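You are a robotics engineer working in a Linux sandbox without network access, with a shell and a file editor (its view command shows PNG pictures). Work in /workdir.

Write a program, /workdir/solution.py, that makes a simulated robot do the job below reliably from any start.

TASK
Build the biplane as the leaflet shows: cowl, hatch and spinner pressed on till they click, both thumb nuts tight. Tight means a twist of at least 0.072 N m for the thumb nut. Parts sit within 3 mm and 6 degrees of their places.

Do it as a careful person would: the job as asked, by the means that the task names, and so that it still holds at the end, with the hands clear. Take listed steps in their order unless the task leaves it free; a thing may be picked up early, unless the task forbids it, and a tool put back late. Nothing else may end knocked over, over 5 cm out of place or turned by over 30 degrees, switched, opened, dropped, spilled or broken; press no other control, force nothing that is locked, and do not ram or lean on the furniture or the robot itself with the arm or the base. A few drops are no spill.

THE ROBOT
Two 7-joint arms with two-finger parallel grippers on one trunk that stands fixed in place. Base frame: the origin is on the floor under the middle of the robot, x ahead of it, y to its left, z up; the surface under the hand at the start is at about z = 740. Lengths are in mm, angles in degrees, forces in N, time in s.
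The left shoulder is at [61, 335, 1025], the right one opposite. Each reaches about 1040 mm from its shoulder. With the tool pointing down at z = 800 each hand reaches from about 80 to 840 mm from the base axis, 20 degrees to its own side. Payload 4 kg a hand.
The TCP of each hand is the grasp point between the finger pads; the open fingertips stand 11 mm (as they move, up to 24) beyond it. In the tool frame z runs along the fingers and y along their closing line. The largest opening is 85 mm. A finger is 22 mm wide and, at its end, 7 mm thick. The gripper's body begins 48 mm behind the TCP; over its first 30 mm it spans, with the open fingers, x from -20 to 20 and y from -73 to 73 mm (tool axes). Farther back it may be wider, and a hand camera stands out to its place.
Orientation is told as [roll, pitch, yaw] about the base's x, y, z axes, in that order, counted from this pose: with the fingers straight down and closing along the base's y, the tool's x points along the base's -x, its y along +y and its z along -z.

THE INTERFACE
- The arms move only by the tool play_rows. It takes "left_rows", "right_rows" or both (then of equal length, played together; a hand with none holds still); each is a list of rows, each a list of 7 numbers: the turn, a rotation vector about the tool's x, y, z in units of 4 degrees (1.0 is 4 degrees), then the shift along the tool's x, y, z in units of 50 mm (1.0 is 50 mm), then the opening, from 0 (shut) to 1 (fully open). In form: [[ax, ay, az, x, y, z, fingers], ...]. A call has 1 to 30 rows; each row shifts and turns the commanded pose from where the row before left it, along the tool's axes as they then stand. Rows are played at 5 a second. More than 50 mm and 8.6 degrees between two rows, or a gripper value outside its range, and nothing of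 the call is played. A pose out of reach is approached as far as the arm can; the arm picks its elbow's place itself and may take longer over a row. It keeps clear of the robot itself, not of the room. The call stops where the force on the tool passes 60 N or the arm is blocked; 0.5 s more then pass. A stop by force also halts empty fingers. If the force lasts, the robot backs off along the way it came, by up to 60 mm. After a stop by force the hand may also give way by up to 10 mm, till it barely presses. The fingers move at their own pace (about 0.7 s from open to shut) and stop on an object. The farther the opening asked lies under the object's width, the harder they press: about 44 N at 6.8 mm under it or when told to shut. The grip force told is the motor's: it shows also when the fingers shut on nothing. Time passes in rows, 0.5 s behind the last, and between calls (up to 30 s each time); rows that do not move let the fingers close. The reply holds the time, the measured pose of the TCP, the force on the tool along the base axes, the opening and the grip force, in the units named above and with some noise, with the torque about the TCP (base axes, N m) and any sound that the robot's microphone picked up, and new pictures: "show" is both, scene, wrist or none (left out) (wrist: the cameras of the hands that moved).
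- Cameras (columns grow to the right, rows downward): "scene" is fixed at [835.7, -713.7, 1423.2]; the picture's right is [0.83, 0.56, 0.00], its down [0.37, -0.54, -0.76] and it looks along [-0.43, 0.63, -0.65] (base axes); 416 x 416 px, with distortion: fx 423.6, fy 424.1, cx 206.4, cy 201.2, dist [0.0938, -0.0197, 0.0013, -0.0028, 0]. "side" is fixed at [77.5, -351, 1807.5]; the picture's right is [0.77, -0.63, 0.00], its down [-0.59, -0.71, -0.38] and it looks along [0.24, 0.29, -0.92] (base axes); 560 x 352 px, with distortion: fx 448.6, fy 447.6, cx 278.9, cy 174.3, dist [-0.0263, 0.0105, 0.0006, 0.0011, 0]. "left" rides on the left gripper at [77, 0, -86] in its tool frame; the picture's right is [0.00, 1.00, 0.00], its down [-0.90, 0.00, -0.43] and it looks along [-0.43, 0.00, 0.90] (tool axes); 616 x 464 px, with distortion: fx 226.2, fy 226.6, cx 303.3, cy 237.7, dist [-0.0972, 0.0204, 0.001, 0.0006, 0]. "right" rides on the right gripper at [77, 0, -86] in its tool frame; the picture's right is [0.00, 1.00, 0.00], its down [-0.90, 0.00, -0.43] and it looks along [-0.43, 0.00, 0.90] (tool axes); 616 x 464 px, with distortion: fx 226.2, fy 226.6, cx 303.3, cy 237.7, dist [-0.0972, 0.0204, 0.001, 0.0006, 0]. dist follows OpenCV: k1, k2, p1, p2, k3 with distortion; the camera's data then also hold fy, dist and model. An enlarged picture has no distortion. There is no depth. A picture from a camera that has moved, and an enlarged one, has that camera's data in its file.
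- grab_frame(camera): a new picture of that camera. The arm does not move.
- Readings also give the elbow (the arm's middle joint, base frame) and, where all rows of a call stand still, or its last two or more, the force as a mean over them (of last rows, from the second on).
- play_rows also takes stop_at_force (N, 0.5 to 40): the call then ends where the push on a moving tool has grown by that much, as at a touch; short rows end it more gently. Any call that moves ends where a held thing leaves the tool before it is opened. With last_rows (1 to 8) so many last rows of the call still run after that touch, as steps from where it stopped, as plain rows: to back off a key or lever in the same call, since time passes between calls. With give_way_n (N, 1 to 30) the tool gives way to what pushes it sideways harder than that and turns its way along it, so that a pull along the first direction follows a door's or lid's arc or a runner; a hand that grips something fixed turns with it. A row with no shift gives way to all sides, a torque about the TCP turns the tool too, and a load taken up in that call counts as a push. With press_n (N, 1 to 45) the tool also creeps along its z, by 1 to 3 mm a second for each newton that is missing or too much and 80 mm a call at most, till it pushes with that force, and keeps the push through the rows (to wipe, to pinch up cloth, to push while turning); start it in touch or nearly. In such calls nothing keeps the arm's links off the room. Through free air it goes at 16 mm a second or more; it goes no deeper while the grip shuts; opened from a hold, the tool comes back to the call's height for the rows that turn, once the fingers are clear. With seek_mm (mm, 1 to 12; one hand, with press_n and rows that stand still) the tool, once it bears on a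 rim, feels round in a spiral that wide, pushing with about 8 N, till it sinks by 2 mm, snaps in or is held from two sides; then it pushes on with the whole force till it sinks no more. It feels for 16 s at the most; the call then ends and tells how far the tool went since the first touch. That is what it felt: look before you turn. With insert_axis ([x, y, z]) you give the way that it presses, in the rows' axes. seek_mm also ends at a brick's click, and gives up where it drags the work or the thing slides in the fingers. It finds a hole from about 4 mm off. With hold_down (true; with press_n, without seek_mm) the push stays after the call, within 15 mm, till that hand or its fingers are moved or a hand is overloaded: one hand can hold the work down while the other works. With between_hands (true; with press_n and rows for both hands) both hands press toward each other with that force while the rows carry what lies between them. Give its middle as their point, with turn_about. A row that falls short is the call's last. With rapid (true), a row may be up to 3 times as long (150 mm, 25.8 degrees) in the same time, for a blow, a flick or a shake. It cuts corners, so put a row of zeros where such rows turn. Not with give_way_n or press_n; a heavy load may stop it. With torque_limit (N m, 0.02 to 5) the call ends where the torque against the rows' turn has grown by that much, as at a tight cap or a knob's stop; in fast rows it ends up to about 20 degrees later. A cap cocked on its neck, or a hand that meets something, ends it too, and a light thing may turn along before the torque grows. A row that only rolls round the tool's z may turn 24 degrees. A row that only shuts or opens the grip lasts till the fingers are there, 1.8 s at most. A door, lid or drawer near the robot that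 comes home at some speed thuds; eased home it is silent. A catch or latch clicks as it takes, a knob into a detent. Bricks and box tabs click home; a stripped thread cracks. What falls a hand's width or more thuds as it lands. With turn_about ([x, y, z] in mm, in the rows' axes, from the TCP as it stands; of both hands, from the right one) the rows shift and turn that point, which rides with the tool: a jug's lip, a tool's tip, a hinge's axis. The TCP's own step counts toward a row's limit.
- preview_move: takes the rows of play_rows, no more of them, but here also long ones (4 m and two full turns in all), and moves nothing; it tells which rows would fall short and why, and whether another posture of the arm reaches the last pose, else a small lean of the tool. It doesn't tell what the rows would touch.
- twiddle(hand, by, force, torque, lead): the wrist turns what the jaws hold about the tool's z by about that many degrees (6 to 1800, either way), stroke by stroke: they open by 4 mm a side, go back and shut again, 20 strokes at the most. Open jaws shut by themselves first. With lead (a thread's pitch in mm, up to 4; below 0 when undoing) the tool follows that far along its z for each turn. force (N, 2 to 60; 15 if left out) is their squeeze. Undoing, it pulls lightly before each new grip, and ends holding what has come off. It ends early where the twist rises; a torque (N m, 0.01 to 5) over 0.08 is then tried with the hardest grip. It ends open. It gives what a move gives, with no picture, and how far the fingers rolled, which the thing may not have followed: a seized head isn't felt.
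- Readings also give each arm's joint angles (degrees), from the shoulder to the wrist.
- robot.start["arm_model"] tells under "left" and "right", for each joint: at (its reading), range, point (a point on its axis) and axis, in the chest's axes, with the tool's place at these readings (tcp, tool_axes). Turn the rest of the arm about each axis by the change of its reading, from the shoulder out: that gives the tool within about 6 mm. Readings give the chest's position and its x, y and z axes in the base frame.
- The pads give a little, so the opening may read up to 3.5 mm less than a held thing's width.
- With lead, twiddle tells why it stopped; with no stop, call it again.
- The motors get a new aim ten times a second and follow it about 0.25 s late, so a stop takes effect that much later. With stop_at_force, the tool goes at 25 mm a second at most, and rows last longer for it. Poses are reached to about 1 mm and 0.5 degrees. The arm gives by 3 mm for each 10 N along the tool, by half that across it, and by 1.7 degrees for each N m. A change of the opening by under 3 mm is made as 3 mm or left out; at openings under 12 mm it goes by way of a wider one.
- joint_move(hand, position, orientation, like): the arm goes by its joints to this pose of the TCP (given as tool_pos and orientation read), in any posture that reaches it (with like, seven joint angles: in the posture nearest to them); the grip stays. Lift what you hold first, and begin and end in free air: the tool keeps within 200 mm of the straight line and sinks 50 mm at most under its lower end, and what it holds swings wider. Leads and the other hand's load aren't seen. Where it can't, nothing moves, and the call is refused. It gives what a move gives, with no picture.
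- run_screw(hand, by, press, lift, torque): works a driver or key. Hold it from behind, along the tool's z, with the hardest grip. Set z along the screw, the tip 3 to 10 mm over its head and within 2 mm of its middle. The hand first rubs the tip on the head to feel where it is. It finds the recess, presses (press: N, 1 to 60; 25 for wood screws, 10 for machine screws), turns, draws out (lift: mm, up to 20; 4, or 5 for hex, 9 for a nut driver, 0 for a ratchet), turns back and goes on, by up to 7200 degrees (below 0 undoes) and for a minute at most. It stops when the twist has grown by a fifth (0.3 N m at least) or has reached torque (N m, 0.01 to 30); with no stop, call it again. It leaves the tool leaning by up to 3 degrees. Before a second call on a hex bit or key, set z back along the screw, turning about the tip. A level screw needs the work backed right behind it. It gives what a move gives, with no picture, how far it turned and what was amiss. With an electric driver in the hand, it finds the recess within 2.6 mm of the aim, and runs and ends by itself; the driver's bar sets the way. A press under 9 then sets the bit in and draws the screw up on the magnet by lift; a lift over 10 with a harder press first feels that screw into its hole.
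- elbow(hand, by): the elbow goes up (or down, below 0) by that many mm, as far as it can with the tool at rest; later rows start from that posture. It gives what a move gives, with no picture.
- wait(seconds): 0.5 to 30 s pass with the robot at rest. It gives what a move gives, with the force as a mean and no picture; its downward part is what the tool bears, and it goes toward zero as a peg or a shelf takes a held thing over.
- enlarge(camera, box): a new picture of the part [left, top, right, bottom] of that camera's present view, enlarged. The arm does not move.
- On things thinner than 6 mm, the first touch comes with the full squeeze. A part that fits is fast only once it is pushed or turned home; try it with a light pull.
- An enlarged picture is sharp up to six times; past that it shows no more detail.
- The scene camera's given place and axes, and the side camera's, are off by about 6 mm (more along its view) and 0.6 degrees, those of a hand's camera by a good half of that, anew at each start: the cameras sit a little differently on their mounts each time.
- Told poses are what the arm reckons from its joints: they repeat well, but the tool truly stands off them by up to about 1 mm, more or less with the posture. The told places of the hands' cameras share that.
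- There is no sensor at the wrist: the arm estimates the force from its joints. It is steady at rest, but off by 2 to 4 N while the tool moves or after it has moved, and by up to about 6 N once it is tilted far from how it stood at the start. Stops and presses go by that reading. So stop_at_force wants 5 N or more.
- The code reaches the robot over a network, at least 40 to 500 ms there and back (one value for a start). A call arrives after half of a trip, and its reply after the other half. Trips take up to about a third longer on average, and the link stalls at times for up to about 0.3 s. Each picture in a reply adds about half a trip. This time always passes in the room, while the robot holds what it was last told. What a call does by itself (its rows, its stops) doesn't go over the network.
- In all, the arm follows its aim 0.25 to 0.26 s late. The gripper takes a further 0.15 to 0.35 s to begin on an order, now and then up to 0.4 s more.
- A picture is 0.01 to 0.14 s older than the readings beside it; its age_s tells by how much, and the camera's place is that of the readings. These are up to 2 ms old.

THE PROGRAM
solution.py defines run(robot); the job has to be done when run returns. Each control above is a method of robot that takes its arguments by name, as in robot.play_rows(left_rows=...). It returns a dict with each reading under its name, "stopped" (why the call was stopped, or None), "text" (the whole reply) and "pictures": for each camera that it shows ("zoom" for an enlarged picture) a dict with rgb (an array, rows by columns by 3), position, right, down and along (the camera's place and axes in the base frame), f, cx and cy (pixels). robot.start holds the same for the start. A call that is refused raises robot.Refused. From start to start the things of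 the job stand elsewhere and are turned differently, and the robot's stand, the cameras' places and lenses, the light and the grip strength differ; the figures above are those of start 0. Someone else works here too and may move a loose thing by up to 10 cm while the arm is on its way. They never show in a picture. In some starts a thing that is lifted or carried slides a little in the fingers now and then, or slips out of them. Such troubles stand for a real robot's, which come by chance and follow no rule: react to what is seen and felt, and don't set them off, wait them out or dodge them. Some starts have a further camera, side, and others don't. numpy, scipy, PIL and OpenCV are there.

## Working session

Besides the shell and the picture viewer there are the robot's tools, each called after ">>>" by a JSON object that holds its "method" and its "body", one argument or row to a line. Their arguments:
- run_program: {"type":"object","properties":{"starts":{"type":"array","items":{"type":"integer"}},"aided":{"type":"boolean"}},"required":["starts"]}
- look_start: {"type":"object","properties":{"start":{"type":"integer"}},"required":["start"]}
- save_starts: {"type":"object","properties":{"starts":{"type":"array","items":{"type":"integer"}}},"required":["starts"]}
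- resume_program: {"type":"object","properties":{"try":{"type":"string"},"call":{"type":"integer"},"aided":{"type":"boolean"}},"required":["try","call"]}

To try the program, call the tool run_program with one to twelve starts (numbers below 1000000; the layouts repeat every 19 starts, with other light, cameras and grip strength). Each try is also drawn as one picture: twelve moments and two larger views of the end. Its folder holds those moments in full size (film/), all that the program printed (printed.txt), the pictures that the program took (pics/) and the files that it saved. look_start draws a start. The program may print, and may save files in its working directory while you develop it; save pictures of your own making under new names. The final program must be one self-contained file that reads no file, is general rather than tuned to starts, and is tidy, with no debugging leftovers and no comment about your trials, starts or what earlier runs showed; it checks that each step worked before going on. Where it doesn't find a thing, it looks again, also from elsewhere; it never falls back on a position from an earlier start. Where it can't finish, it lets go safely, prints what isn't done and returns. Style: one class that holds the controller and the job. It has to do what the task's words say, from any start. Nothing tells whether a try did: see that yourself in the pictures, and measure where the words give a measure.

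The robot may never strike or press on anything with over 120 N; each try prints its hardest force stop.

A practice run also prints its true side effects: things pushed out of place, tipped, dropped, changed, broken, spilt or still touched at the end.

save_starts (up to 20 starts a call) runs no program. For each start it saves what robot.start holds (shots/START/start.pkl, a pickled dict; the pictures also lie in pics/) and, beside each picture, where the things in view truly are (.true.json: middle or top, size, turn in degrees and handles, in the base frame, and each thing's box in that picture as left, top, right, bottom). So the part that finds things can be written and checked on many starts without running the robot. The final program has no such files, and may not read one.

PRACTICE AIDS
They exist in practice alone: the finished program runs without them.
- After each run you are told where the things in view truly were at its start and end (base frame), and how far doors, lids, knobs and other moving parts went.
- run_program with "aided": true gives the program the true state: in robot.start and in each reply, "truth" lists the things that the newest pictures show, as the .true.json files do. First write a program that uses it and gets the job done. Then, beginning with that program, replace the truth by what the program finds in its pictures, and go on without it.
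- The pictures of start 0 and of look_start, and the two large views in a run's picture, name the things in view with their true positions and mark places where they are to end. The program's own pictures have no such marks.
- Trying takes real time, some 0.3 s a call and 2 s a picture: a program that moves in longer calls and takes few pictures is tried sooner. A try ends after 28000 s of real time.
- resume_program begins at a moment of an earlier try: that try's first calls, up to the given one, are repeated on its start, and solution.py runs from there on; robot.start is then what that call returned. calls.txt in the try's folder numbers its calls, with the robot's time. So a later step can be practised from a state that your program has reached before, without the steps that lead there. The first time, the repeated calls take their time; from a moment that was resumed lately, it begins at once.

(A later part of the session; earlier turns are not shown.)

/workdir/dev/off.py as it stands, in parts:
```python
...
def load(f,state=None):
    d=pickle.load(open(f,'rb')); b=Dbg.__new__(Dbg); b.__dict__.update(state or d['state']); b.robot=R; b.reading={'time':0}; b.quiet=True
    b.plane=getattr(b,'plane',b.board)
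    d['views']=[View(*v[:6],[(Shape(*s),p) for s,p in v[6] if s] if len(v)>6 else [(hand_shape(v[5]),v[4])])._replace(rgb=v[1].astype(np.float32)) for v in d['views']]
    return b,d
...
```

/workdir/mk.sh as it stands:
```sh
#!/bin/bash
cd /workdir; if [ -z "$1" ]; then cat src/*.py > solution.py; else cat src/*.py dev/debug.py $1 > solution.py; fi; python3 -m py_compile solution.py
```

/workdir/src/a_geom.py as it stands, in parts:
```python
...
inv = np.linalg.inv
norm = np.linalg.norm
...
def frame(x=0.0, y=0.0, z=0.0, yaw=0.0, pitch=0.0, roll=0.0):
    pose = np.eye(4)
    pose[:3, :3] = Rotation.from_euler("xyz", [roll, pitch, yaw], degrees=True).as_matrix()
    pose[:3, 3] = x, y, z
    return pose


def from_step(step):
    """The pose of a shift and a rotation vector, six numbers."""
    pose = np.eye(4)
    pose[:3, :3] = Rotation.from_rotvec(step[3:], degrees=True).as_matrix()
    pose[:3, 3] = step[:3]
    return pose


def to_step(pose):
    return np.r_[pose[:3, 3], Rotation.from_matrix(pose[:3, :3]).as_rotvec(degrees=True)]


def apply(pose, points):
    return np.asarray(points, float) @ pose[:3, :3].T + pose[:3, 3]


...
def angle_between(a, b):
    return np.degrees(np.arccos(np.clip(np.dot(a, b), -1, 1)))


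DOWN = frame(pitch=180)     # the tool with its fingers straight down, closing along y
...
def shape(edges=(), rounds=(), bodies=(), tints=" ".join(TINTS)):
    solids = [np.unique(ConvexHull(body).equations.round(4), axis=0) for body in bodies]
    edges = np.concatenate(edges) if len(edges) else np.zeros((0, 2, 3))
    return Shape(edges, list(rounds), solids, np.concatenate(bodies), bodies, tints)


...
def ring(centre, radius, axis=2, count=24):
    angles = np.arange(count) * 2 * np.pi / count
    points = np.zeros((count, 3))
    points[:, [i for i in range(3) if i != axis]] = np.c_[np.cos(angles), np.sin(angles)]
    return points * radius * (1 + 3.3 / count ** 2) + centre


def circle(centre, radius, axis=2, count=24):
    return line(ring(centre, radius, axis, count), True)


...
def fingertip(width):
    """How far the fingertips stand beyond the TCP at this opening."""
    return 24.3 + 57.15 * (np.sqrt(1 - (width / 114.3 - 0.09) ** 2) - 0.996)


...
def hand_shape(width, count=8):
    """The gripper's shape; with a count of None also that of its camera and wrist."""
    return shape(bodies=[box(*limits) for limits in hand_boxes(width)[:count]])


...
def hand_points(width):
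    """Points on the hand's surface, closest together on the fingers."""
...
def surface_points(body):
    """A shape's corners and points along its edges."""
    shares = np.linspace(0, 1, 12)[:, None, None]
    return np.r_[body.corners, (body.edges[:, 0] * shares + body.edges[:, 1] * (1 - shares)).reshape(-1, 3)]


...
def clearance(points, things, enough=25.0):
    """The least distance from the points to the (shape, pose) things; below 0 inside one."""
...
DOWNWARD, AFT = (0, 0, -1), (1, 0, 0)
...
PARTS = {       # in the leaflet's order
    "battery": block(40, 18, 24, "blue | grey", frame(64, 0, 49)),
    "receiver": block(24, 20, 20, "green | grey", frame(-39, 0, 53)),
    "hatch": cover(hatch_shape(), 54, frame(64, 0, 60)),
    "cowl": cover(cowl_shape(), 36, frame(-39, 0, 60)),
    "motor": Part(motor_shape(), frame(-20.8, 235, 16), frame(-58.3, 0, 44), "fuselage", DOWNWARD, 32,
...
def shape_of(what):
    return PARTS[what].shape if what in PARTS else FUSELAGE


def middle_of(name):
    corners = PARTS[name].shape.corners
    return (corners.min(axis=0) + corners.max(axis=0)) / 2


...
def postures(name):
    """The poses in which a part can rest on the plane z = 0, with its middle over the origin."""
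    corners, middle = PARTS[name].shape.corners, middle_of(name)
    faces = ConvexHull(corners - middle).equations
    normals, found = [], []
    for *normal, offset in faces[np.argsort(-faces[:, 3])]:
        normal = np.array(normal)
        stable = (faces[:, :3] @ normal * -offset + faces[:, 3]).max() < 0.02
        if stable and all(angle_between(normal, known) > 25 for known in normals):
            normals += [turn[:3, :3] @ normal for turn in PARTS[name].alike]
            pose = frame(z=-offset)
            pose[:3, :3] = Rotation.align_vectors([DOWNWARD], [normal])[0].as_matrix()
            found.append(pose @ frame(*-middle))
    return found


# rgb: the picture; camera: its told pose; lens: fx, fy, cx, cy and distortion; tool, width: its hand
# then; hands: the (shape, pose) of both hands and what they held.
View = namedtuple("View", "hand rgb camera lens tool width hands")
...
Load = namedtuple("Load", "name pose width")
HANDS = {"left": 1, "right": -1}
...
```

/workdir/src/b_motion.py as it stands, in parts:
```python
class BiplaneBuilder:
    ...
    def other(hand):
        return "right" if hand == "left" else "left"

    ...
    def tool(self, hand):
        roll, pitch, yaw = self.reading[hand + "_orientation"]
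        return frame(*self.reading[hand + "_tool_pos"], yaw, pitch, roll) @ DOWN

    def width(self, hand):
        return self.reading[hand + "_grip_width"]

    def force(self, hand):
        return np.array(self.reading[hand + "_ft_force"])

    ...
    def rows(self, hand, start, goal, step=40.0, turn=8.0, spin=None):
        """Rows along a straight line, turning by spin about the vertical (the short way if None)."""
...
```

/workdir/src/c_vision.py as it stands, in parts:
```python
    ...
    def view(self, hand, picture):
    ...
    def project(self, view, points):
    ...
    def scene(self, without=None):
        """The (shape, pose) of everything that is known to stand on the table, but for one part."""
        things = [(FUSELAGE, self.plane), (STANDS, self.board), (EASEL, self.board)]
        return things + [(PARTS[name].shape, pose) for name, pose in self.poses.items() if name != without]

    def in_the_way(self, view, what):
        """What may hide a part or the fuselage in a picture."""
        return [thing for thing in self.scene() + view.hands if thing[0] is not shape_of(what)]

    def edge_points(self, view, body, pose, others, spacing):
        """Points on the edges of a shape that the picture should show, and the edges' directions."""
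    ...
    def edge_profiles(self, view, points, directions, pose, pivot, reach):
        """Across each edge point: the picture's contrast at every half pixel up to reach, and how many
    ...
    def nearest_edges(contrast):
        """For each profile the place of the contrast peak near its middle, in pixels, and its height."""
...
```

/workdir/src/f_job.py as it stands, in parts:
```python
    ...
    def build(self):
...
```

```bash
cd /workdir && cat dev/debug.py dev/off.py dev/shots.py dev/res.sh dev/show.sh dev/mont.py dev/r1.py dev/r4.py; ls shots runs
```

```text
import pickle, time, os
class Dbg(BiplaneBuilder):
    nfit=0; save=True
    def log(self,*a):
        with open('log.txt','a') as f: print(f"[{self.reading['time']:.0f}s c{self.robot.n}]",*[np.round(x,2).tolist() if isinstance(x,(np.ndarray,float)) else x for x in a],file=f)
    def rel(self,pose):
        return to_step(inv(self.board)@pose)
    def play(self,hand,rows,goal,**o):
        if not o and self.board is not None and len(rows)>1 and any(abs(v)>1e-6 for v in rows[0][:6]): self.check_path(hand,rows)
        ok=super().play(hand,rows,goal,**o)
        if not ok and not o: self.log('NOT ARRIVED',hand,to_step(inv(goal)@self.tool(hand)),self.reading['stopped'],self.robot.lasttext[:0])
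        return ok
    def check_path(self,hand,rows):
        t=self.aim[hand]; o=self.other(hand); worst=(9,); pts=hand_points(round(max(self.opening[hand],self.width(hand))))
        busy=[(shape(bodies=[box(*l) for l in hand_boxes(self.width(o))]),self.tool(o))]
        for i,r in enumerate(rows):
            t=t@from_step(np.r_[np.array(r[3:6])*50,np.array(r[:3])*4])
            if t[2,3]<self.board[2,3]+230: worst=min(worst,(clearance(apply(t,pts),self.scene(),3),i,'hand'))
            worst=min(worst,(clearance(apply(t,pts[::5]),busy,15)-10,i,'other hand'))
            if hand in self.held and i>2 and t[2,3]<self.board[2,3]+230: worst=min(worst,(clearance(apply(t@self.held[hand][1],surface_points(PARTS[self.held[hand][0]].shape)),self.scene(),3),i,'load'))
        if worst[0]<0.3: self.log('!! PATH',hand,*worst,'of',len(rows))
    def fit(self,views,what,guess,spread,pivot=None):
        t=time.time(); r=super().fit(views,what,guess,spread,pivot); Dbg.nfit+=1
        nm=what; pv=guess if pivot is None else pivot
        if getattr(self,'quiet',False): return r
        self.log(f'fit{Dbg.nfit}',nm,f'score {r.score:.2f}','d',to_step(inv(pv)@r.pose@inv(guess)@pv),'sd',np.sqrt(np.diag(inv(r.information))),f'{time.time()-t:.1f}s')
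        if self.save: self.draw(views,what,r.pose,f'f{Dbg.nfit:03d}_{nm.replace(" ","")}',dict(guess=guess,spread=spread,pivot=pivot))
        return r
    def draw(self,views,what,pose,name,extra={}):
        body=shape_of(what)
        for k,v in enumerate(views):
            im=np.ascontiguousarray((255*(np.clip(v.rgb,0,255)/255)**.8).astype(np.uint8)[:,:,::-1]); P,D=self.edge_points(v,body,pose,self.in_the_way(v,what),7)
            if len(P):
                off,h=self.nearest_edges(self.edge_profiles(v,P,D,pose,pose,2)[0])
                for (a,b),o,m in zip(self.project(v,apply(pose,P)),off,h): cv2.circle(im,(int(a*16),int(b*16)),16,(255,255,0) if abs(o)<1.2 and m>7 else (255,0,255),-1,cv2.LINE_AA,4)
            cv2.imwrite(f'{name}_{k}.jpg',im)
        pickle.dump(dict(views=[tuple(v._replace(rgb=np.clip(v.rgb+.5,0,255).astype(np.uint8),hands=[(None if s is body else tuple(s),p) for s,p in v.hands])) for v in views],what=what if isinstance(what,str) else None,pose=pose,state=self.state(),**extra),open(name+'.pkl','wb'))
    KEEP='aim opening told_mount mount_error board plane poses held mounted'.split()
    def state(self): return {k:getattr(self,k) for k in self.KEEP}
    def checkpoint(self,tag):
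        pickle.dump(dict(self.state(),wide=self.wide,arm_model=self.robot.start['arm_model']),open(f'state_{self.robot.n}.pkl','wb')); self.log('CHECKPOINT',tag,'call',self.robot.n)
    def solve_mount(self,hand,s):
        super().solve_mount(hand,s); self.log('mount',hand,to_step(self.mount_error[hand]),'board',to_step(self.board))
    def choose(self,name,plans):
        t=time.time(); r=super().choose(name,plans)
        if r: self.log('PLAN',name,r[0],'grip',to_step(r[1].grip.tool@frame(z=fingertip(r[1].grip.width))@inv(DOWN)),'gap',r[1].gap,r[1].release,'from',self.rel(r[1].pose),f'{time.time()-t:.1f}s')
        else: self.log('NO PLAN',name)
        return r
    def push(self,hand,goal,force):
        f0=self.force(hand); r=super().push(hand,goal,force); self.log('push',force,'free' if r else 'stopped','left',goal[:3,3]-self.tool(hand)[:3,3],'dF',self.force(hand)-f0,'w',self.width(hand)); return r
    def watch(self,hand,*a):
        r=super().watch(hand,*a); self.log('watch',r,self.rel(self.aim[hand])[:3],self.reading[hand+'_orientation']); return r
    def press(self,hand,goal,way,limit):
        self.trace=[]; self.tr=(hand,goal,way,self.force(hand)); r=super().press(hand,goal,way,limit); self.log('press',r,' '.join(self.trace)); self.tr=None; return r
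    tr=None
    def move(self,*a,**k):
        r=super().move(*a,**k)
        if self.tr: h,g,w,f=self.tr; self.trace.append(f"{(self.tool(h)-g)[:3,3]@w:.1f}/{(f-self.force(h))@w:.0f}")
        return r
    def rest(self,hand):
        a=self.aim[hand]; r=super().rest(hand)
        if not r: self.log('  resync',to_step(inv(a)@self.tool(hand)))
        return r
    def set_fingers(self,hand,w):
        super().set_fingers(hand,w); self.log('fingers',hand,w,'->',self.width(hand),self.reading[hand+'_gripper_force'],'F',self.force(hand))
    def release(self,hand,*a):
        n,p=self.held[hand]; self.log('RELEASE',n,'rel seat',to_step(inv(self.plane@PARTS[n].seat)@self.tool(hand)@p)); return super().release(hand,*a)
    def mount(self,name):
        self.log('==== MOUNT',name); r=super().mount(name)
        if name in self.poses: self.log('==== DONE',name,r,'rel seat',to_step(inv(self.plane@PARTS[name].seat)@self.poses[name]))
        self.checkpoint(name); return r
class Counter:
    def __init__(s,r,n=0): s._r=r; s.n=n; s.start=dict(r.start); s.Refused=r.Refused; s.lasttext=''
    def __getattr__(s,k):
        f=getattr(s._r,k)
        def g(**a):
            s.n+=1; r=f(**a); s.lasttext=r['text']
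            extra={a_:str(b)[:150].split('; the commanded')[0] for a_,b in r.items() if k!='enlarge' and not any(a_.startswith(p) for p in('stopped in','stops so','left_','right_','chest','time','text','pictures','truth','left joints','right joints','left hand would','right hand would')) and b}
            if 'as much as was asked' in extra.get('stopped',''): del extra['stopped']
            if extra or (k=='preview_move' and 'short' in r['text']):
                with open('log.txt','a') as fh: print(f'   c{s.n} {k}',extra or r['text'][:260],file=fh)
            return r
        return g
def make(robot,state=None):
    if not state: return Dbg(Counter(robot))
    st=pickle.load(open(state,'rb')); c=Counter(robot,int(state.split('_')[-1][:-4])); c.start['arm_model']=st.pop('arm_model'); c.start['pictures']=st['wide']
    b=Dbg(c); b.__dict__.update(st); b.plane=st.get('plane',b.board); return b
"""offline helpers: load a saved fit"""
import sys,pickle,glob,os
sys.path.insert(0,'/workdir')
src=''.join(open(f).read() for f in sorted(glob.glob('/workdir/src/*.py')))+open('/workdir/dev/debug.py').read()
exec(compile(src,'sol','exec'))
class R: n=0
def load(f,state=None):
    d=pickle.load(open(f,'rb')); b=Dbg.__new__(Dbg); b.__dict__.update(state or d['state']); b.robot=R; b.reading={'time':0}; b.quiet=True
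    b.plane=getattr(b,'plane',b.board)
    d['views']=[View(*v[:6],[(Shape(*s),p) for s,p in v[6] if s] if len(v)>6 else [(hand_shape(v[5]),v[4])])._replace(rgb=v[1].astype(np.float32)) for v in d['views']]
    return b,d
def ortho(b,v,pose,x0,x1,y0,y1,res=0.1,grid=5):
    xs,ys=np.arange(x0,x1,res),np.arange(y0,y1,res)
    g=np.stack([*np.meshgrid(xs,ys),np.zeros((len(ys),len(xs)))],-1)
    px=b.project(v,apply(pose,g)).astype(np.float32)
    im=cv2.remap(v.rgb,px,None,cv2.INTER_CUBIC); im=np.ascontiguousarray((255*(np.clip(im,0,255)/255)**.75).astype(np.uint8)[:,:,::-1])
    if grid:
      for x in np.arange(np.ceil(x0/grid)*grid,x1,grid):
        cv2.putText(im,f'{x:g}',(int((x-x0)/res)-8,10),0,.35,(255,255,0),1)
        for y in np.arange(np.ceil(y0/grid)*grid,y1,grid): cv2.circle(im,(int(round((x-x0)/res)),int(round((y-y0)/res))),1,(255,255,0),-1)
      for y in np.arange(np.ceil(y0/grid)*grid,y1,grid): cv2.putText(im,f'{y:g}',(0,int((y-y0)/res)+4),0,.35,(255,255,0),1)
    return im
exec(open('/workdir/dev/off.py').read())
import json
np.set_printoptions(suppress=True,precision=2,linewidth=150)
BXY={0:(380,-65),1:(430,-15),12:(430,-15),17:(430,-15),18:(430,-15),2:(430,-65),9:(430,-65),3:(430,35),14:(430,35),4:(430,135),13:(430,135),5:(380,35),11:(380,35),6:(480,35),8:(480,35),15:(480,35),16:(480,35),7:(430,85),10:(580,35)}
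def off(i):
    r=type('R',(),{})(); r.start=pickle.load(open(f'shots/{i}/start.pkl','rb')); r.n=0; b=Dbg(r); b.quiet=True
    b.board=b.plane=frame(*BXY[i],752); b.poses={n:b.board@p.stand for n,p in PARTS.items() if p.stand is not None}
    return b
if __name__=='__main__':
  S={}
  for i in range(19):
    b=off(i); truth={t['name']+str(t['centre']):t for h in HANDS for t in json.load(open(f'shots/{i}/pics/000_{h}.true.json'))['things']}
    for h in HANDS:
        v=b.view(h,b.wide[h]); f=b.fit([v],'fuselage',b.board,(4,4,3,.6,.6,1)); 
        if f.score<.5: continue
        v=v._replace(camera=b.board@inv(f.pose)@v.camera)
        L=np.log(v.rgb+4); C=np.stack([L[...,0]-L[...,1],L[...,2]-L[...,1],L[...,1]],-1)
        def at(P):
            P=np.array(P,float).reshape(-1,3); P=P[~hidden(P,v.camera[:3,3],v.hands)]; q=b.project(v,P).round().astype(int); q=q[((q>2)&(q<(612,460))).all(1)]; return C[q[:,1],q[:,0]]
        g=np.stack(np.meshgrid(np.arange(-140,200,10),np.arange(-400,400,10),[0]),-1).reshape(-1,3); m=np.median(at(apply(b.board,g)),0)
        def add(n,P):
            c=at(P)
            if len(c): S.setdefault(n,[]).append(np.median(c,0)-m)
        add('table',apply(b.board,[(-172,y,-12) for y in range(-400,400,20)]+[(x,y,-12) for x in range(-150,200,20) for y in(-430,)]))
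        add('strut',apply(b.board,[(97+x,s*135,z) for s in(1,-1) for x in(-4,0,4) for z in (30,40,50,60)]))
        add('gold',apply(b.board,[(-38+x,235+y,24) for x in(-3,0,3) for y in(-4,0,4)]))
        add('wood',apply(b.board,[(-50+x,s*58,8) for x in(-18,18) for s in(1,-1)]))
        add('fin',apply(b.board,[(163+x,178.6,z) for x in(-5,0,5) for z in(18,22)]))
        add('yellow',apply(b.board,[(165,y,20) for y in range(-330,-150,10)]))
        for t in truth.values():
            if t['name'] in('micro receiver','two-cell battery','thumb nut','top cowl','canopy hatch'): add(t['name'],[np.array(t['centre'])+(x,y,0) for x in(-5,0,5) for y in(-5,0,5)])
  for n,a in S.items(): a=np.array(a); print(n,len(a),np.percentile(a,50,0),np.percentile(a,5,0),np.percentile(a,95,0))
#!/bin/bash
# usage: dev/res.sh RUN CALL part...   builds a solution that resumes there
cd /workdir; r=$1; c=$2; shift; shift; l=""; for p in "$@"; do l="$l'$p',"; done
cat > dev/r3.py <<EOT
def run(robot):
    b=make(robot,'/workdir/runs/$r/state_$c.pkl')
    for n in [$l]:
        if not b.mount(n): break
EOT
./mk.sh dev/r3.py
#!/bin/bash
# usage: dev/show.sh [cols scale]  log and fit pictures of the newest run
cd /workdir; r=$(ls -d runs/* | tail -1); echo $r; sed 's/-0\.0\b/0/g; s/\b0\.0\b/0/g; s/, /,/g; s/ sd \[.*$//' $r/log.txt; python3 dev/mont.py tmp/m.png ${1:-3} ${2:-1} $(ls $r/f*.jpg | tail -${3:-9})
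import sys,cv2,numpy as np,glob,os
# usage: mont.py out cols scale files...
out,cols,sc=sys.argv[1],int(sys.argv[2]),float(sys.argv[3])
ims=[]
for f in sys.argv[4:]:
    im=cv2.imread(f)
    c=np.zeros((464,616,3),np.uint8); k=min(464/im.shape[0],616/im.shape[1])
    if abs(k-1)>0.02: im=cv2.resize(im,None,fx=k,fy=k,interpolation=cv2.INTER_AREA)
    c[:min(464,im.shape[0]),:min(616,im.shape[1])]=im[:464,:616]
    if sc!=1: c=cv2.resize(c,None,fx=sc,fy=sc,interpolation=cv2.INTER_AREA if sc<1 else cv2.INTER_CUBIC)
    cv2.putText(c,os.path.basename(f)[:-4],(3,14),0,0.5,(255,255,0),1)
    ims.append(c)
while len(ims)%cols: ims.append(ims[0]*0)
cv2.imwrite(out,np.vstack([np.hstack(ims[i:i+cols]) for i in range(0,len(ims),cols)]))
def run(robot):
    b=make(robot); print(b.find_board(),to_step(b.board).round(1))
    for h in HANDS: print(b.calibrate(h),to_step(b.mount_error[h]).round(2),to_step(b.board).round(2))
    b.checkpoint('calibrated')
def run(robot):
    b=make(robot,'/workdir/runs/013_start0/state_178.pkl'); h='left'
    b.move(h,raised(b.aim[h],80)); b.wait(1.5); b.aim[h]=b.tool(h)
    def rep(tag):
        out=[]
        for w in (0,0.5,0.5,1):
            if w: b.wait(w)
            out.append(to_step(inv(b.aim[h])@b.tool(h)).round(1).tolist())
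        b.log(tag,*out)
    for d in [(0,0,-20),(0,0,-3),(0,0,-3),(0,.5,-3),(0,0,-3),(.5,0,0),(.5,0,0),(0,-.5,0),(0,-.5,0),(0,0,-3),(-20,0,0),(5,0,0),(3,0,0),(3,0,.5),(3,0,0),(0,0,-30)]:
        b.move(h,shifted(b.aim[h],d),10 if norm(d)>10 else 1.5); rep(str(d))
    r=robot.enlarge(camera=h,box=[100,100,300,250]); b.log([k for k in r])
runs:
002_start0
003_start0
004_start0
005_start0
006_start0
007_start6
008_start6
009_start0
009_start10
009_start4
010_start0
011_start0
012_start0
013_start0
014_start0
015_start0
016_start0
017_start0
018_start0
019_start0
020_start0
021_start0
022_start0
023_start0

shots:
0
1
10
11
12
13
14
15
16
17
18
2
3
4
5
6
7
8
9
```

```bash
cd /workdir && python3 - <<'E'
import re
s=open('src/a_geom.py').read()
a=s.index('    corners, middle = PARTS[name].shape.corners, middle_of(name)\n    faces = ConvexHull')
b=s.index('# rgb: the picture; camera')
s=s[:a]+'''    corners = PARTS[name].shape.corners - middle_of(name)
    faces = ConvexHull(corners).equations
    jolts = ring((0, 0, -np.cos(0.3)), np.sin(0.3))
    normals, found = [], []
    for *normal, offset in faces[np.argsort(-faces[:, 3])]:
        pose = frame(z=-offset)
        pose[:3, :3] = Rotation.align_vectors([DOWNWARD], [normal])[0].as_matrix()
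        stable = (corners @ pose[:3, :3].T @ jolts.T).max(axis=0).min() > -offset - 0.1
        if stable and all(angle_between(normal, known) > 25 for known in normals):
            normals += [turn[:3, :3] @ normal for turn in PARTS[name].alike]
            found.append(pose @ frame(*-middle_of(name)))
    return found


'''+s[b:]
open('src/a_geom.py','w').write(s)
E
cat > dev/debug.py <<'E'


import pickle, time, os, traceback
def light(things): return [(next((k for k in PARTS if PARTS[k].shape is s),None) or round(2*s.bodies[0][:,1].min()),p) for s,p in things]
class Dbg(BiplaneBuilder):
    nfit=0; save=True; quiet=False; tr=None
    def log(self,*a):
        with open('log.txt','a') as f: print(f"[{self.reading['time']:.0f}s c{self.robot.n}]",*[np.round(x,2).tolist() if isinstance(x,np.ndarray) else round(float(x),2) if isinstance(x,float) else x for x in a],file=f)
    def rel(self,pose):
        return to_step(inv(self.board)@pose).round(1)
    def play(self,hand,rows,goal,**o):
        if not o and self.board is not None and len(rows)>1 and any(abs(v)>1e-6 for v in rows[0][:6]): self.check_path(hand,rows)
        ok=super().play(hand,rows,goal,**o)
        if not ok and not o: self.log('!! NOT ARRIVED',hand,to_step(inv(goal)@self.tool(hand)),self.reading['stopped'])
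        return ok
    def check_path(self,hand,rows):
        t=self.aim[hand]; o=self.other(hand); worst=(9,); pts=hand_points(round(max(self.opening[hand],self.width(hand))))
        busy=[(hand_shape(round(self.width(o)),None),self.tool(o))]
        for i,r in enumerate(rows):
            t=t@from_step(np.r_[np.array(r[3:6])*50,np.array(r[:3])*4])
            if t[2,3]<self.board[2,3]+230: worst=min(worst,(clearance(apply(t,pts),self.scene(),3),i,'hand'))
            worst=min(worst,(clearance(apply(t,pts[::5]),busy,15)-10,i,'other hand'))
            if hand in self.held and 2<i<len(rows)-3 and t[2,3]<self.board[2,3]+230: worst=min(worst,(clearance(apply(t@self.held[hand][1],surface_points(PARTS[self.held[hand][0]].shape)),self.scene(),3),i,'load'))
        if worst[0]<0.0: self.log('!! PATH',hand,*worst,'of',len(rows))
    def fit(self,views,what,guess,spread,pivot=None):
        r=super().fit(views,what,guess,spread,pivot); pv=guess if pivot is None else pivot
        if self.quiet: return r
        Dbg.nfit+=1
        self.log(f'fit{Dbg.nfit}',what,f'{r.score:.2f} doubt {r.doubt:.2f}','d',to_step(inv(pv)@r.pose@inv(guess)@pv).round(1))
        if self.save: self.draw(views,what,r.pose,f'f{Dbg.nfit:03d}_{what.replace(" ","")}',dict(guess=guess,spread=spread,pivot=pivot))
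        return r
    def overlay(self,v,what,pose):
        im=np.ascontiguousarray((255*(np.clip(v.rgb,0,255)/255)**.8).astype(np.uint8)[:,:,::-1])
        if pose is None: return im
        P,D=self.edge_points(v,shape_of(what),pose,self.in_the_way(v,what),7)
        if len(P):
            off,h=self.nearest_edges(self.edge_profiles(v,P,D,pose,pose,2)[0])
            for (a,b),o,m in zip(self.project(v,apply(pose,P)),off,h): cv2.circle(im,(int(a*16),int(b*16)),16,(255,255,0) if abs(o)<1.2 and m>7 else (255,0,255),-1,cv2.LINE_AA,4)
        return im
    def draw(self,views,what,pose,name,extra={}):
        for k,v in enumerate(views): cv2.imwrite(f'{name}_{k}.jpg',self.overlay(v,what,pose))
        pickle.dump(dict(views=[tuple(v._replace(rgb=cv2.imencode('.jpg',np.clip(v.rgb+.5,0,255).astype(np.uint8),[cv2.IMWRITE_JPEG_QUALITY,98,cv2.IMWRITE_JPEG_SAMPLING_FACTOR,cv2.IMWRITE_JPEG_SAMPLING_FACTOR_444])[1],hands=light(v.hands))) for v in views],what=what,pose=pose,state=self.state(),**extra),open(name+'.pkl','wb'))
    KEEP='aim opening told_mount mount_error board plane poses held mounted clicked'.split()
    def state(self):
        d={k:getattr(self,k) for k in self.KEEP if hasattr(self,k)}; d['held']={h:tuple(l) for h,l in self.held.items()}; return d
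    def checkpoint(self,tag):
        pickle.dump(dict(self.state(),arm_model=self.robot.start['arm_model']),open(f'state_{self.robot.n}.pkl','wb')); self.log('CHECKPOINT',tag,'call',self.robot.n,f'real {time.time()-self.t0:.0f} cpu {time.process_time():.0f}')
    t0=time.time()
    def calibrate(self,hand):
        r=super().calibrate(hand); self.log('mount',hand,r,to_step(self.mount_error[hand]),'board',to_step(self.board)); return r
    def candidates(self,view,name):
        r=super().candidates(view,name)
        if not self.quiet:
            Dbg.nfit+=1; self.log(f'cand{Dbg.nfit}',name,[apply(inv(self.board),s)[:2].round().tolist() for s in r])
            if view is not getattr(self,'lastview',None): self.draw([view],name,None,f'f{Dbg.nfit:03d}_search')
            self.lastview=view
        return r
    def recognise(self,views,name,spot):
        q=self.quiet; self.quiet=True; t=time.process_time()
        try: r=super().recognise(views,name,spot)
        finally: self.quiet=q
        if not q:
            Dbg.nfit+=1; self.log(f'rec{Dbg.nfit}',name,f'{r.score:.2f}',None if r.pose is None else self.rel(r.pose),f'{time.process_time()-t:.1f}s')
            self.draw(views,name,r.pose,f'f{Dbg.nfit:03d}_rec{name.replace(" ","")}',dict(spot=spot))
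        return r
    def choose(self,name,plans):
        t=time.process_time(); r=super().choose(name,plans)
        if r: self.log('PLAN',name,r[0],'grip',to_step(r[1].grip.tool@frame(z=fingertip(r[1].grip.width))@inv(DOWN)).round(),'gap',r[1].gap,'from',self.rel(r[1].pose),'to',self.rel(r[1].target),f'{time.process_time()-t:.1f}s')
        else: self.log('NO PLAN',name,f'{time.process_time()-t:.1f}s')
        return r
    def push(self,hand,goal):
        f0=self.force(hand); r=super().push(hand,goal); self.log('push','free' if r else 'stopped','left',(goal[:3,3]-self.tool(hand)[:3,3]).round(1),'dF',(self.force(hand)-f0).round(),'w',self.width(hand)); return r
    def watch(self,hand,*a):
        r=super().watch(hand,*a); self.log('watch',r,self.rel(self.aim[hand])[:3].round(),self.reading[hand+'_orientation']); return r
    def press(self,hand,goal,way,limit):
        self.trace=[]; self.tr=(hand,goal,way,self.force(hand)); super().press(hand,goal,way,limit); self.log('press',self.clicked,' '.join(self.trace)); self.tr=None
    def move(self,*a,**k):
        r=super().move(*a,**k)
        if self.tr: h,g,w,f=self.tr; self.trace.append(f"{(self.tool(h)-g)[:3,3]@w:.1f}/{(f-self.force(h))@w:.0f}")
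        return r
    def set_fingers(self,hand,w):
        super().set_fingers(hand,w); self.log('fingers',hand,float(w),'->',self.width(hand),self.reading[hand+'_gripper_force'])
    def release(self,hand,*a):
        n,p,_=self.held[hand]; self.log('RELEASE',n,'rel seat',to_step(inv(self.plane@PARTS[n].seat)@self.tool(hand)@p).round(1)); return super().release(hand,*a)
    def attempt(self,name):
        try: return super().attempt(name)
        except Exception as e:
            self.log('!! TROUBLE',name,repr(e)[:300]); self.tr=None
            if not isinstance(e,RuntimeError): self.log(traceback.format_exc())
            raise
    def mount(self,name):
        self.checkpoint('before '+name); self.log('==== MOUNT',name); r=super().mount(name)
        if name in self.poses: self.log('==== DONE',name,r,'rel seat',to_step(inv(self.plane@PARTS[name].seat)@self.poses[name]).round(1))
        return r
class Counter:
    def __init__(s,r,n=0): s._r=r; s.n=n; s.start=dict(r.start); s.Refused=r.Refused; s.lasttext=''
    def __getattr__(s,k):
        f=getattr(s._r,k)
        def g(**a):
            s.n+=1; r=f(**a); s.lasttext=r['text']
            extra={a_:str(b)[:110].split('; the commanded')[0] for a_,b in r.items() if k!='enlarge' and not any(a_.startswith(p) for p in('stopped in','stops so','left_','right_','chest','time','text','pictures','truth','left joints','right joints','left hand would','right hand would')) and b}
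            if 'as much as was asked' in extra.get('stopped',''): del extra['stopped']
            if extra and k!='preview_move':
                with open('log.txt','a') as fh: print(f'   c{s.n} {k}',extra,file=fh)
            return r
        return g
def make(robot,state=None):
    if not state:
        pickle.dump(robot.start['pictures'],open('wide.pkl','wb')); return Dbg(Counter(robot))
    st=pickle.load(open(state,'rb')); c=Counter(robot,int(state.split('_')[-1][:-4])); c.start['arm_model']=st.pop('arm_model')
    c.start['pictures']=pickle.load(open(os.path.dirname(state)+'/wide.pkl','rb')); pickle.dump(c.start['pictures'],open('wide.pkl','wb'))
    b=Dbg(c); st['held']={h:Load(*l) for h,l in st['held'].items()}; b.__dict__.update(st); return b
E
cat > dev/all.py <<'E'
def run(robot):
    b=make(robot)
    try: b.build()
    finally: b.checkpoint('end')
E
python3 - <<'E'
s=open('/workdir/dev/off.py').read()
a=s.index("    b.plane=getattr"); b=s.index("    return b,d")
s=s[:a]+"""    b.held={h:Load(*l) for h,l in b.held.items()}
    d['views']=[View(*v)._replace(rgb=cv2.imdecode(v[1],1).astype(np.float32),hands=[(PARTS[s].shape if s in PARTS else hand_shape(s),p) for s,p in v[6]]) for v in d['views']]
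"""+s[b:]
open('/workdir/dev/off.py','w').write(s)
E
cat > dev/t1.py <<'E'
exec(open('/workdir/dev/shots.py').read().split("if __name__")[0])
for n in PARTS: print(n,[ (-p[2,:3]).round(2).tolist() for p in postures(n)])
NM={'two-cell battery':'battery','micro receiver':'receiver','canopy hatch':'hatch','top cowl':'cowl','thumb nut':'left nut'}
for i in range(19):
    b=off(i); truth={t['name']+str(t['centre']):t for h in HANDS for t in json.load(open(f'shots/{i}/pics/000_{h}.true.json'))['things']}
    out=[]
    for h in HANDS:
        v=b.view(h,b.wide[h])
        for tn,n in NM.items():
            T=np.array([t['centre'][:2] for t in truth.values() if t['name']==tn]).reshape(-1,2)
            c=b.candidates(v,n)
            out.append(f"{h[0]}:{n[:3]}"+str([int(norm(T-s[:2],axis=1).min()) if len(T) else '?' for s in c]).replace(' ',''))
    print(i,*out)
E
python3 dev/t1.py
```

```text
battery [[-0.0, -1.0, 0.01], [0.0, -0.0, 1.0], [-0.0, -0.0, -1.0], [1.0, -0.0, 0.01]]
receiver [[0.0, -0.0, 1.0], [-0.0, -0.0, -1.0], [-0.0, 1.0, 0.01], [1.0, -0.0, 0.01]]
hatch [[-0.05, 0.36, 0.93], [-0.0, -0.0, -1.0], [-1.0, -0.0, -0.0]]
cowl [[0.0, -0.0, 1.0], [-0.0, -0.0, -1.0], [-1.0, -0.0, -0.0]]
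motor [[-0.47, 0.88, -0.12], [-0.47, 0.34, -0.82], [-0.47, -0.34, -0.82], [-0.47, -0.82, 0.34], [-0.47, 0.34, 0.82], [-0.47, -0.82, -0.34], [-0.47, 0.82, 0.34], [-0.47, -0.12, 0.88], [-0.47, 0.7, -0.54], [1.0, -0.0, -0.0]]
propeller [[-1.0, -0.0, -0.0], [1.0, -0.0, -0.0], [-0.0, 0.01, -1.0]]
spinner [[-0.5, 0.86, -0.11], [1.0, -0.0, -0.0]]
tailplane [[-0.0, -0.0, -1.0], [0.0, -0.0, 1.0]]
fin [[-0.0, -1.0, -0.0], [-0.0, 1.0, -0.0], [-0.9, -0.0, 0.43]]
left wing [[-0.0, -0.0, -1.0], [0.0, -0.0, 1.0]]
right wing [[-0.0, -0.0, -1.0], [0.0, -0.0, 1.0]]
left strut [[-0.0, 1.0, 0.05], [0.89, 0.45, 0.0], [-0.89, 0.45, 0.0], [-1.0, -0.0, -0.0]]
right strut [[-0.0, 1.0, 0.05], [0.89, 0.45, 0.0], [-0.89, 0.45, 0.0], [-1.0, -0.0, -0.0]]
upper wing [[0.0, -0.0, 1.0], [-0.0, -0.0, -1.0]]
left nut [[0.0, -0.0, 1.0], [-0.0, -0.0, -1.0], [-0.38, -0.92, 0.0], [-0.49, 0.64, -0.59]]
right nut [[0.0, -0.0, 1.0], [-0.0, -0.0, -1.0], [-0.38, -0.92, 0.0], [-0.49, 0.64, -0.59]]
0 l:bat[22] l:rec[4] l:hat[13] l:cow[4,363,409,307,415,397] l:lef[12,14,105,232,108,226,240] r:bat[1] r:rec[4] r:hat[0] r:cow[6,314] r:lef[98,0,0,120,186,183,363]
1 l:bat[3] l:rec[4] l:hat[5] l:cow[4,375,452,121,77,90,351,608,635] l:lef[4,121,3,130,197,313,798,808] r:bat[] r:rec[14] r:hat[5,427] r:cow[8,376,436,225,499] r:lef[274,146,5,4,393,546,673,123,128]
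2 l:bat[14] l:rec[3] l:hat[3] l:cow[3,241,272,386,233,529] l:lef[128,2,199,60,3,697] r:bat[7] r:rec[12] r:hat[3,451] r:cow[13,238,284,260,521,315,268] r:lef[2,162,122,5,488]
3 l:bat[4] l:rec[3] l:hat[2] l:cow[2,224,302,65,233,257,283,490] l:lef[1,70,157,253,707,729] r:bat[3] r:rec[1] r:hat[1] r:cow[0,210,267,96] r:lef[212,2,75,3,551]
4 l:bat[12] l:rec[7] l:hat[6] l:cow[2,198,164,730,617,636] l:lef[222,8,64,141,141,274] r:bat[4] r:rec[3] r:hat[2,505] r:cow[202,170,424] r:lef[124,179,2,522]
5 l:bat[11] l:rec[7] l:hat[6] l:cow[105,527,414,233,529] l:lef[7,359,8,103,70,185] r:bat[] r:rec[7] r:hat[6,448] r:cow[12,33,489,505] r:lef[5,657,5,312,629,108,83,111,73,88]
6 l:bat[4] l:rec[8] l:hat[15] l:cow[1,361,440,246,135] l:lef[3,208,120,422] r:bat[4] r:rec[5] r:hat[5,482] r:cow[6,350,449,408,144,451,115,527,479] r:lef[171,5,5,179,207,530,307]
7 l:bat[9] l:rec[2] l:hat[14] l:cow[199,154,599,68] l:lef[153,346,351,17,748] r:bat[] r:rec[1] r:hat[1] r:cow[599,488] r:lef[1,53,149,314,310,11]
8 l:bat[] l:rec[] l:hat[3,388] l:cow[1,124,204,328,151,462] l:lef[5,5,192] r:bat[7] r:rec[1] r:hat[3,402] r:cow[10,416] r:lef[4,3,420,157,152,72]
9 l:bat[9] l:rec[6] l:hat[5] l:cow[5,164,119,372] l:lef[4,140,5,223,153] r:bat[3] r:rec[3] r:hat[3,320] r:cow[184,433,542] r:lef[4,3,176,182,139,135]
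10 l:bat[13] l:rec[3] l:hat[2,571] l:cow[5,425,211,248] l:lef[197,95,3,2,59,73] r:bat[1] r:rec[2] r:hat[2] r:cow[324,434,392,344,598] r:lef[152,1,2,105,87,76,167,475,66,129,546,50,499,321]
11 l:bat[14] l:rec[5] l:hat[3] l:cow[3,136,236,195,365,416,140] l:lef[167,7,387,100,618,652] r:bat[5] r:rec[] r:hat[3] r:cow[8,453] r:lef[2,95,123,110,129,135,361]
12 l:bat[10] l:rec[] l:hat[1] l:cow[1,107,68,622,631,329,242] l:lef[221,82,5,75,105,709] r:bat[4] r:rec[3] r:hat[4] r:cow[112,3,67,78,611,375] r:lef[3,4,174,61]
13 l:bat[] l:rec[7] l:hat[5,382] l:cow[8,94,57,61,575] l:lef[3,86,229,223,536,701] r:bat[10] r:rec[4] r:hat[5] r:cow[111,634] r:lef[507,5,3,96,90,183,638]
14 l:bat[17] l:rec[2] l:hat[1] l:cow[4,215,292,359,278,70,482,466] l:lef[1,221,49,7,92,664,741,712] r:bat[4] r:rec[9] r:hat[2] r:cow[6,218,317,269,276,282,101] r:lef[176,2,1,59,543,500]
15 l:bat[9] l:rec[2] l:hat[20] l:cow[1,123,198,347,411] l:lef[177,169,349,347] r:bat[2] r:rec[7] r:hat[3] r:cow[11,127,223,183,332,192,196] r:lef[1,301,183,1,665,601,333,404,374]
16 l:bat[8] l:rec[6] l:hat[9,528] l:cow[7,337,372,397,220,523,404] l:lef[75,8,140,9,308,516,760,797] r:bat[5] r:rec[5] r:hat[4] r:cow[6,335,367,242] r:lef[267,5,6,106,82,628]
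17 l:bat[5] l:rec[3] l:hat[4,462] l:cow[3,356,127,435,110,110,279,654] l:lef[5,5,92,125,120,81] r:bat[] r:rec[2] r:hat[3] r:cow[8,102,91,56,103,439] r:lef[70,255,3,4,92,92,119,95,87,102,111,175,435]
18 l:bat[13] l:rec[8] l:hat[9] l:cow[275,249,239,614,602] l:lef[64,8,199,6,68] r:bat[3] r:rec[4] r:hat[4,385] r:cow[279,253,594,665,789,329] r:lef[157,78,548,6,4,74,518,79,55,51]
```

```bash
cd /workdir && ./mk.sh dev/all.py && cat > dev/show.sh <<'E'
#!/bin/bash
# usage: dev/show.sh [run] [grep pattern]  log of a run (default newest), compacted
cd /workdir; r=${1:-$(ls -d runs/* | tail -1)}; [ -d "$r" ] || r=$(ls -d runs/$1*|head -1); echo $r; sed 's/-0\.0\b/0/g; s/\b0\.0\b/0/g; s/\([0-9]\)\.0\b/\1/g; s/, /,/g' $r/log.txt | grep -E "${2:-.}"
E
```

```text
(no output)
```

>>> {"method": "run_program", "body": {
  "starts": [0]
}}

```text
start 0: the program ran to its end; ended at 1711 s after 1161 calls; force stops 0; side effects: none; picture: runs/024_start0/film.png
truly, at the start (base frame, mm): lower wing middle [543.0, 232.0, 768.0], turned -90.0 degrees; lower wing middle [463.0, -361.0, 768.0], turned -90.0 degrees; wing strut middle [476.0, 70.0, 799.0], turned -90.0 degrees; wing strut middle [476.0, -200.0, 799.0], turned -90.0 degrees; upper wing middle [543.0, -305.0, 768.0], turned -90.0 degrees; tailplane middle [464.0, 240.0, 766.0], turned -90.0 degrees; tail fin middle [545.0, 114.0, 781.0], turned -90.0 degrees; micro receiver middle [249.0, 130.0, 762.0], turned 160.0 degrees; two-cell battery middle [358.0, -392.0, 764.0], turned -167.0 degrees; nose motor middle [337.0, 170.0, 768.0], turned -90.0 degrees; small propeller middle [359.0, 270.0, 782.0], turned -90.0 degrees; thumb nut middle [276.0, -262.0, 758.0], turned 121.0 degrees; thumb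 nut middle [285.0, -307.0, 758.0], turned 47.0 degrees; top cowl middle [555.0, 23.0, 761.0], turned -97.0 degrees; canopy hatch middle [378.0, -231.0, 766.0], turned -68.0 degrees; spinner cone middle [319.0, -405.0, 781.0], turned -90.0 degrees
truly, at the end (base frame, mm): lower wing middle [385.0, 11.0, 779.0], turned -90.0 degrees; lower wing middle [385.0, -142.0, 779.0], turned -90.0 degrees; wing strut middle [380.0, 44.0, 822.0], turned -90.0 degrees; wing strut middle [381.0, -174.0, 822.0], turned -89.0 degrees; upper wing middle [283.0, 273.0, 756.0], turned -90.0 degrees; tailplane middle [543.0, -64.0, 814.0], turned -90.0 degrees; tail fin middle [548.0, -64.0, 834.0], turned -90.0 degrees; micro receiver middle [341.0, -66.0, 815.0], turned -90.0 degrees; two-cell battery middle [443.0, -65.0, 813.0], turned 90.0 degrees; nose motor middle [300.0, -66.0, 796.0], turned -90.0 degrees; small propeller middle [288.0, -66.0, 795.0], turned -90.0 degrees; thumb nut middle [276.0, -262.0, 758.0], turned 121.0 degrees; thumb nut middle [285.0, -307.0, 758.0], turned 47.0 degrees; top cowl middle [341.0, -65.0, 821.0], turned 91.0 degrees; canopy hatch middle [444.0, -65.0, 826.0], turned -90.0 degrees; spinner cone middle [275.0, -66.0, 795.0], turned -90.0 degrees
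tailplane: the tailplane lies askew in the fingers
tailplane: no hand can get at the tailplane
upper wing: the fuselage is not to be seen in its place
upper wing: the upper wing does not go home
upper wing: the fingers missed the upper wing
upper wing: the upper wing slipped out of the fingers
upper wing: no hand can get at the upper wing
upper wing: no hand can get at the upper wing
upper wing: the fingers missed the upper wing
upper wing: the fingers missed the upper wing
Not done: upper wing, left nut, right nut
```

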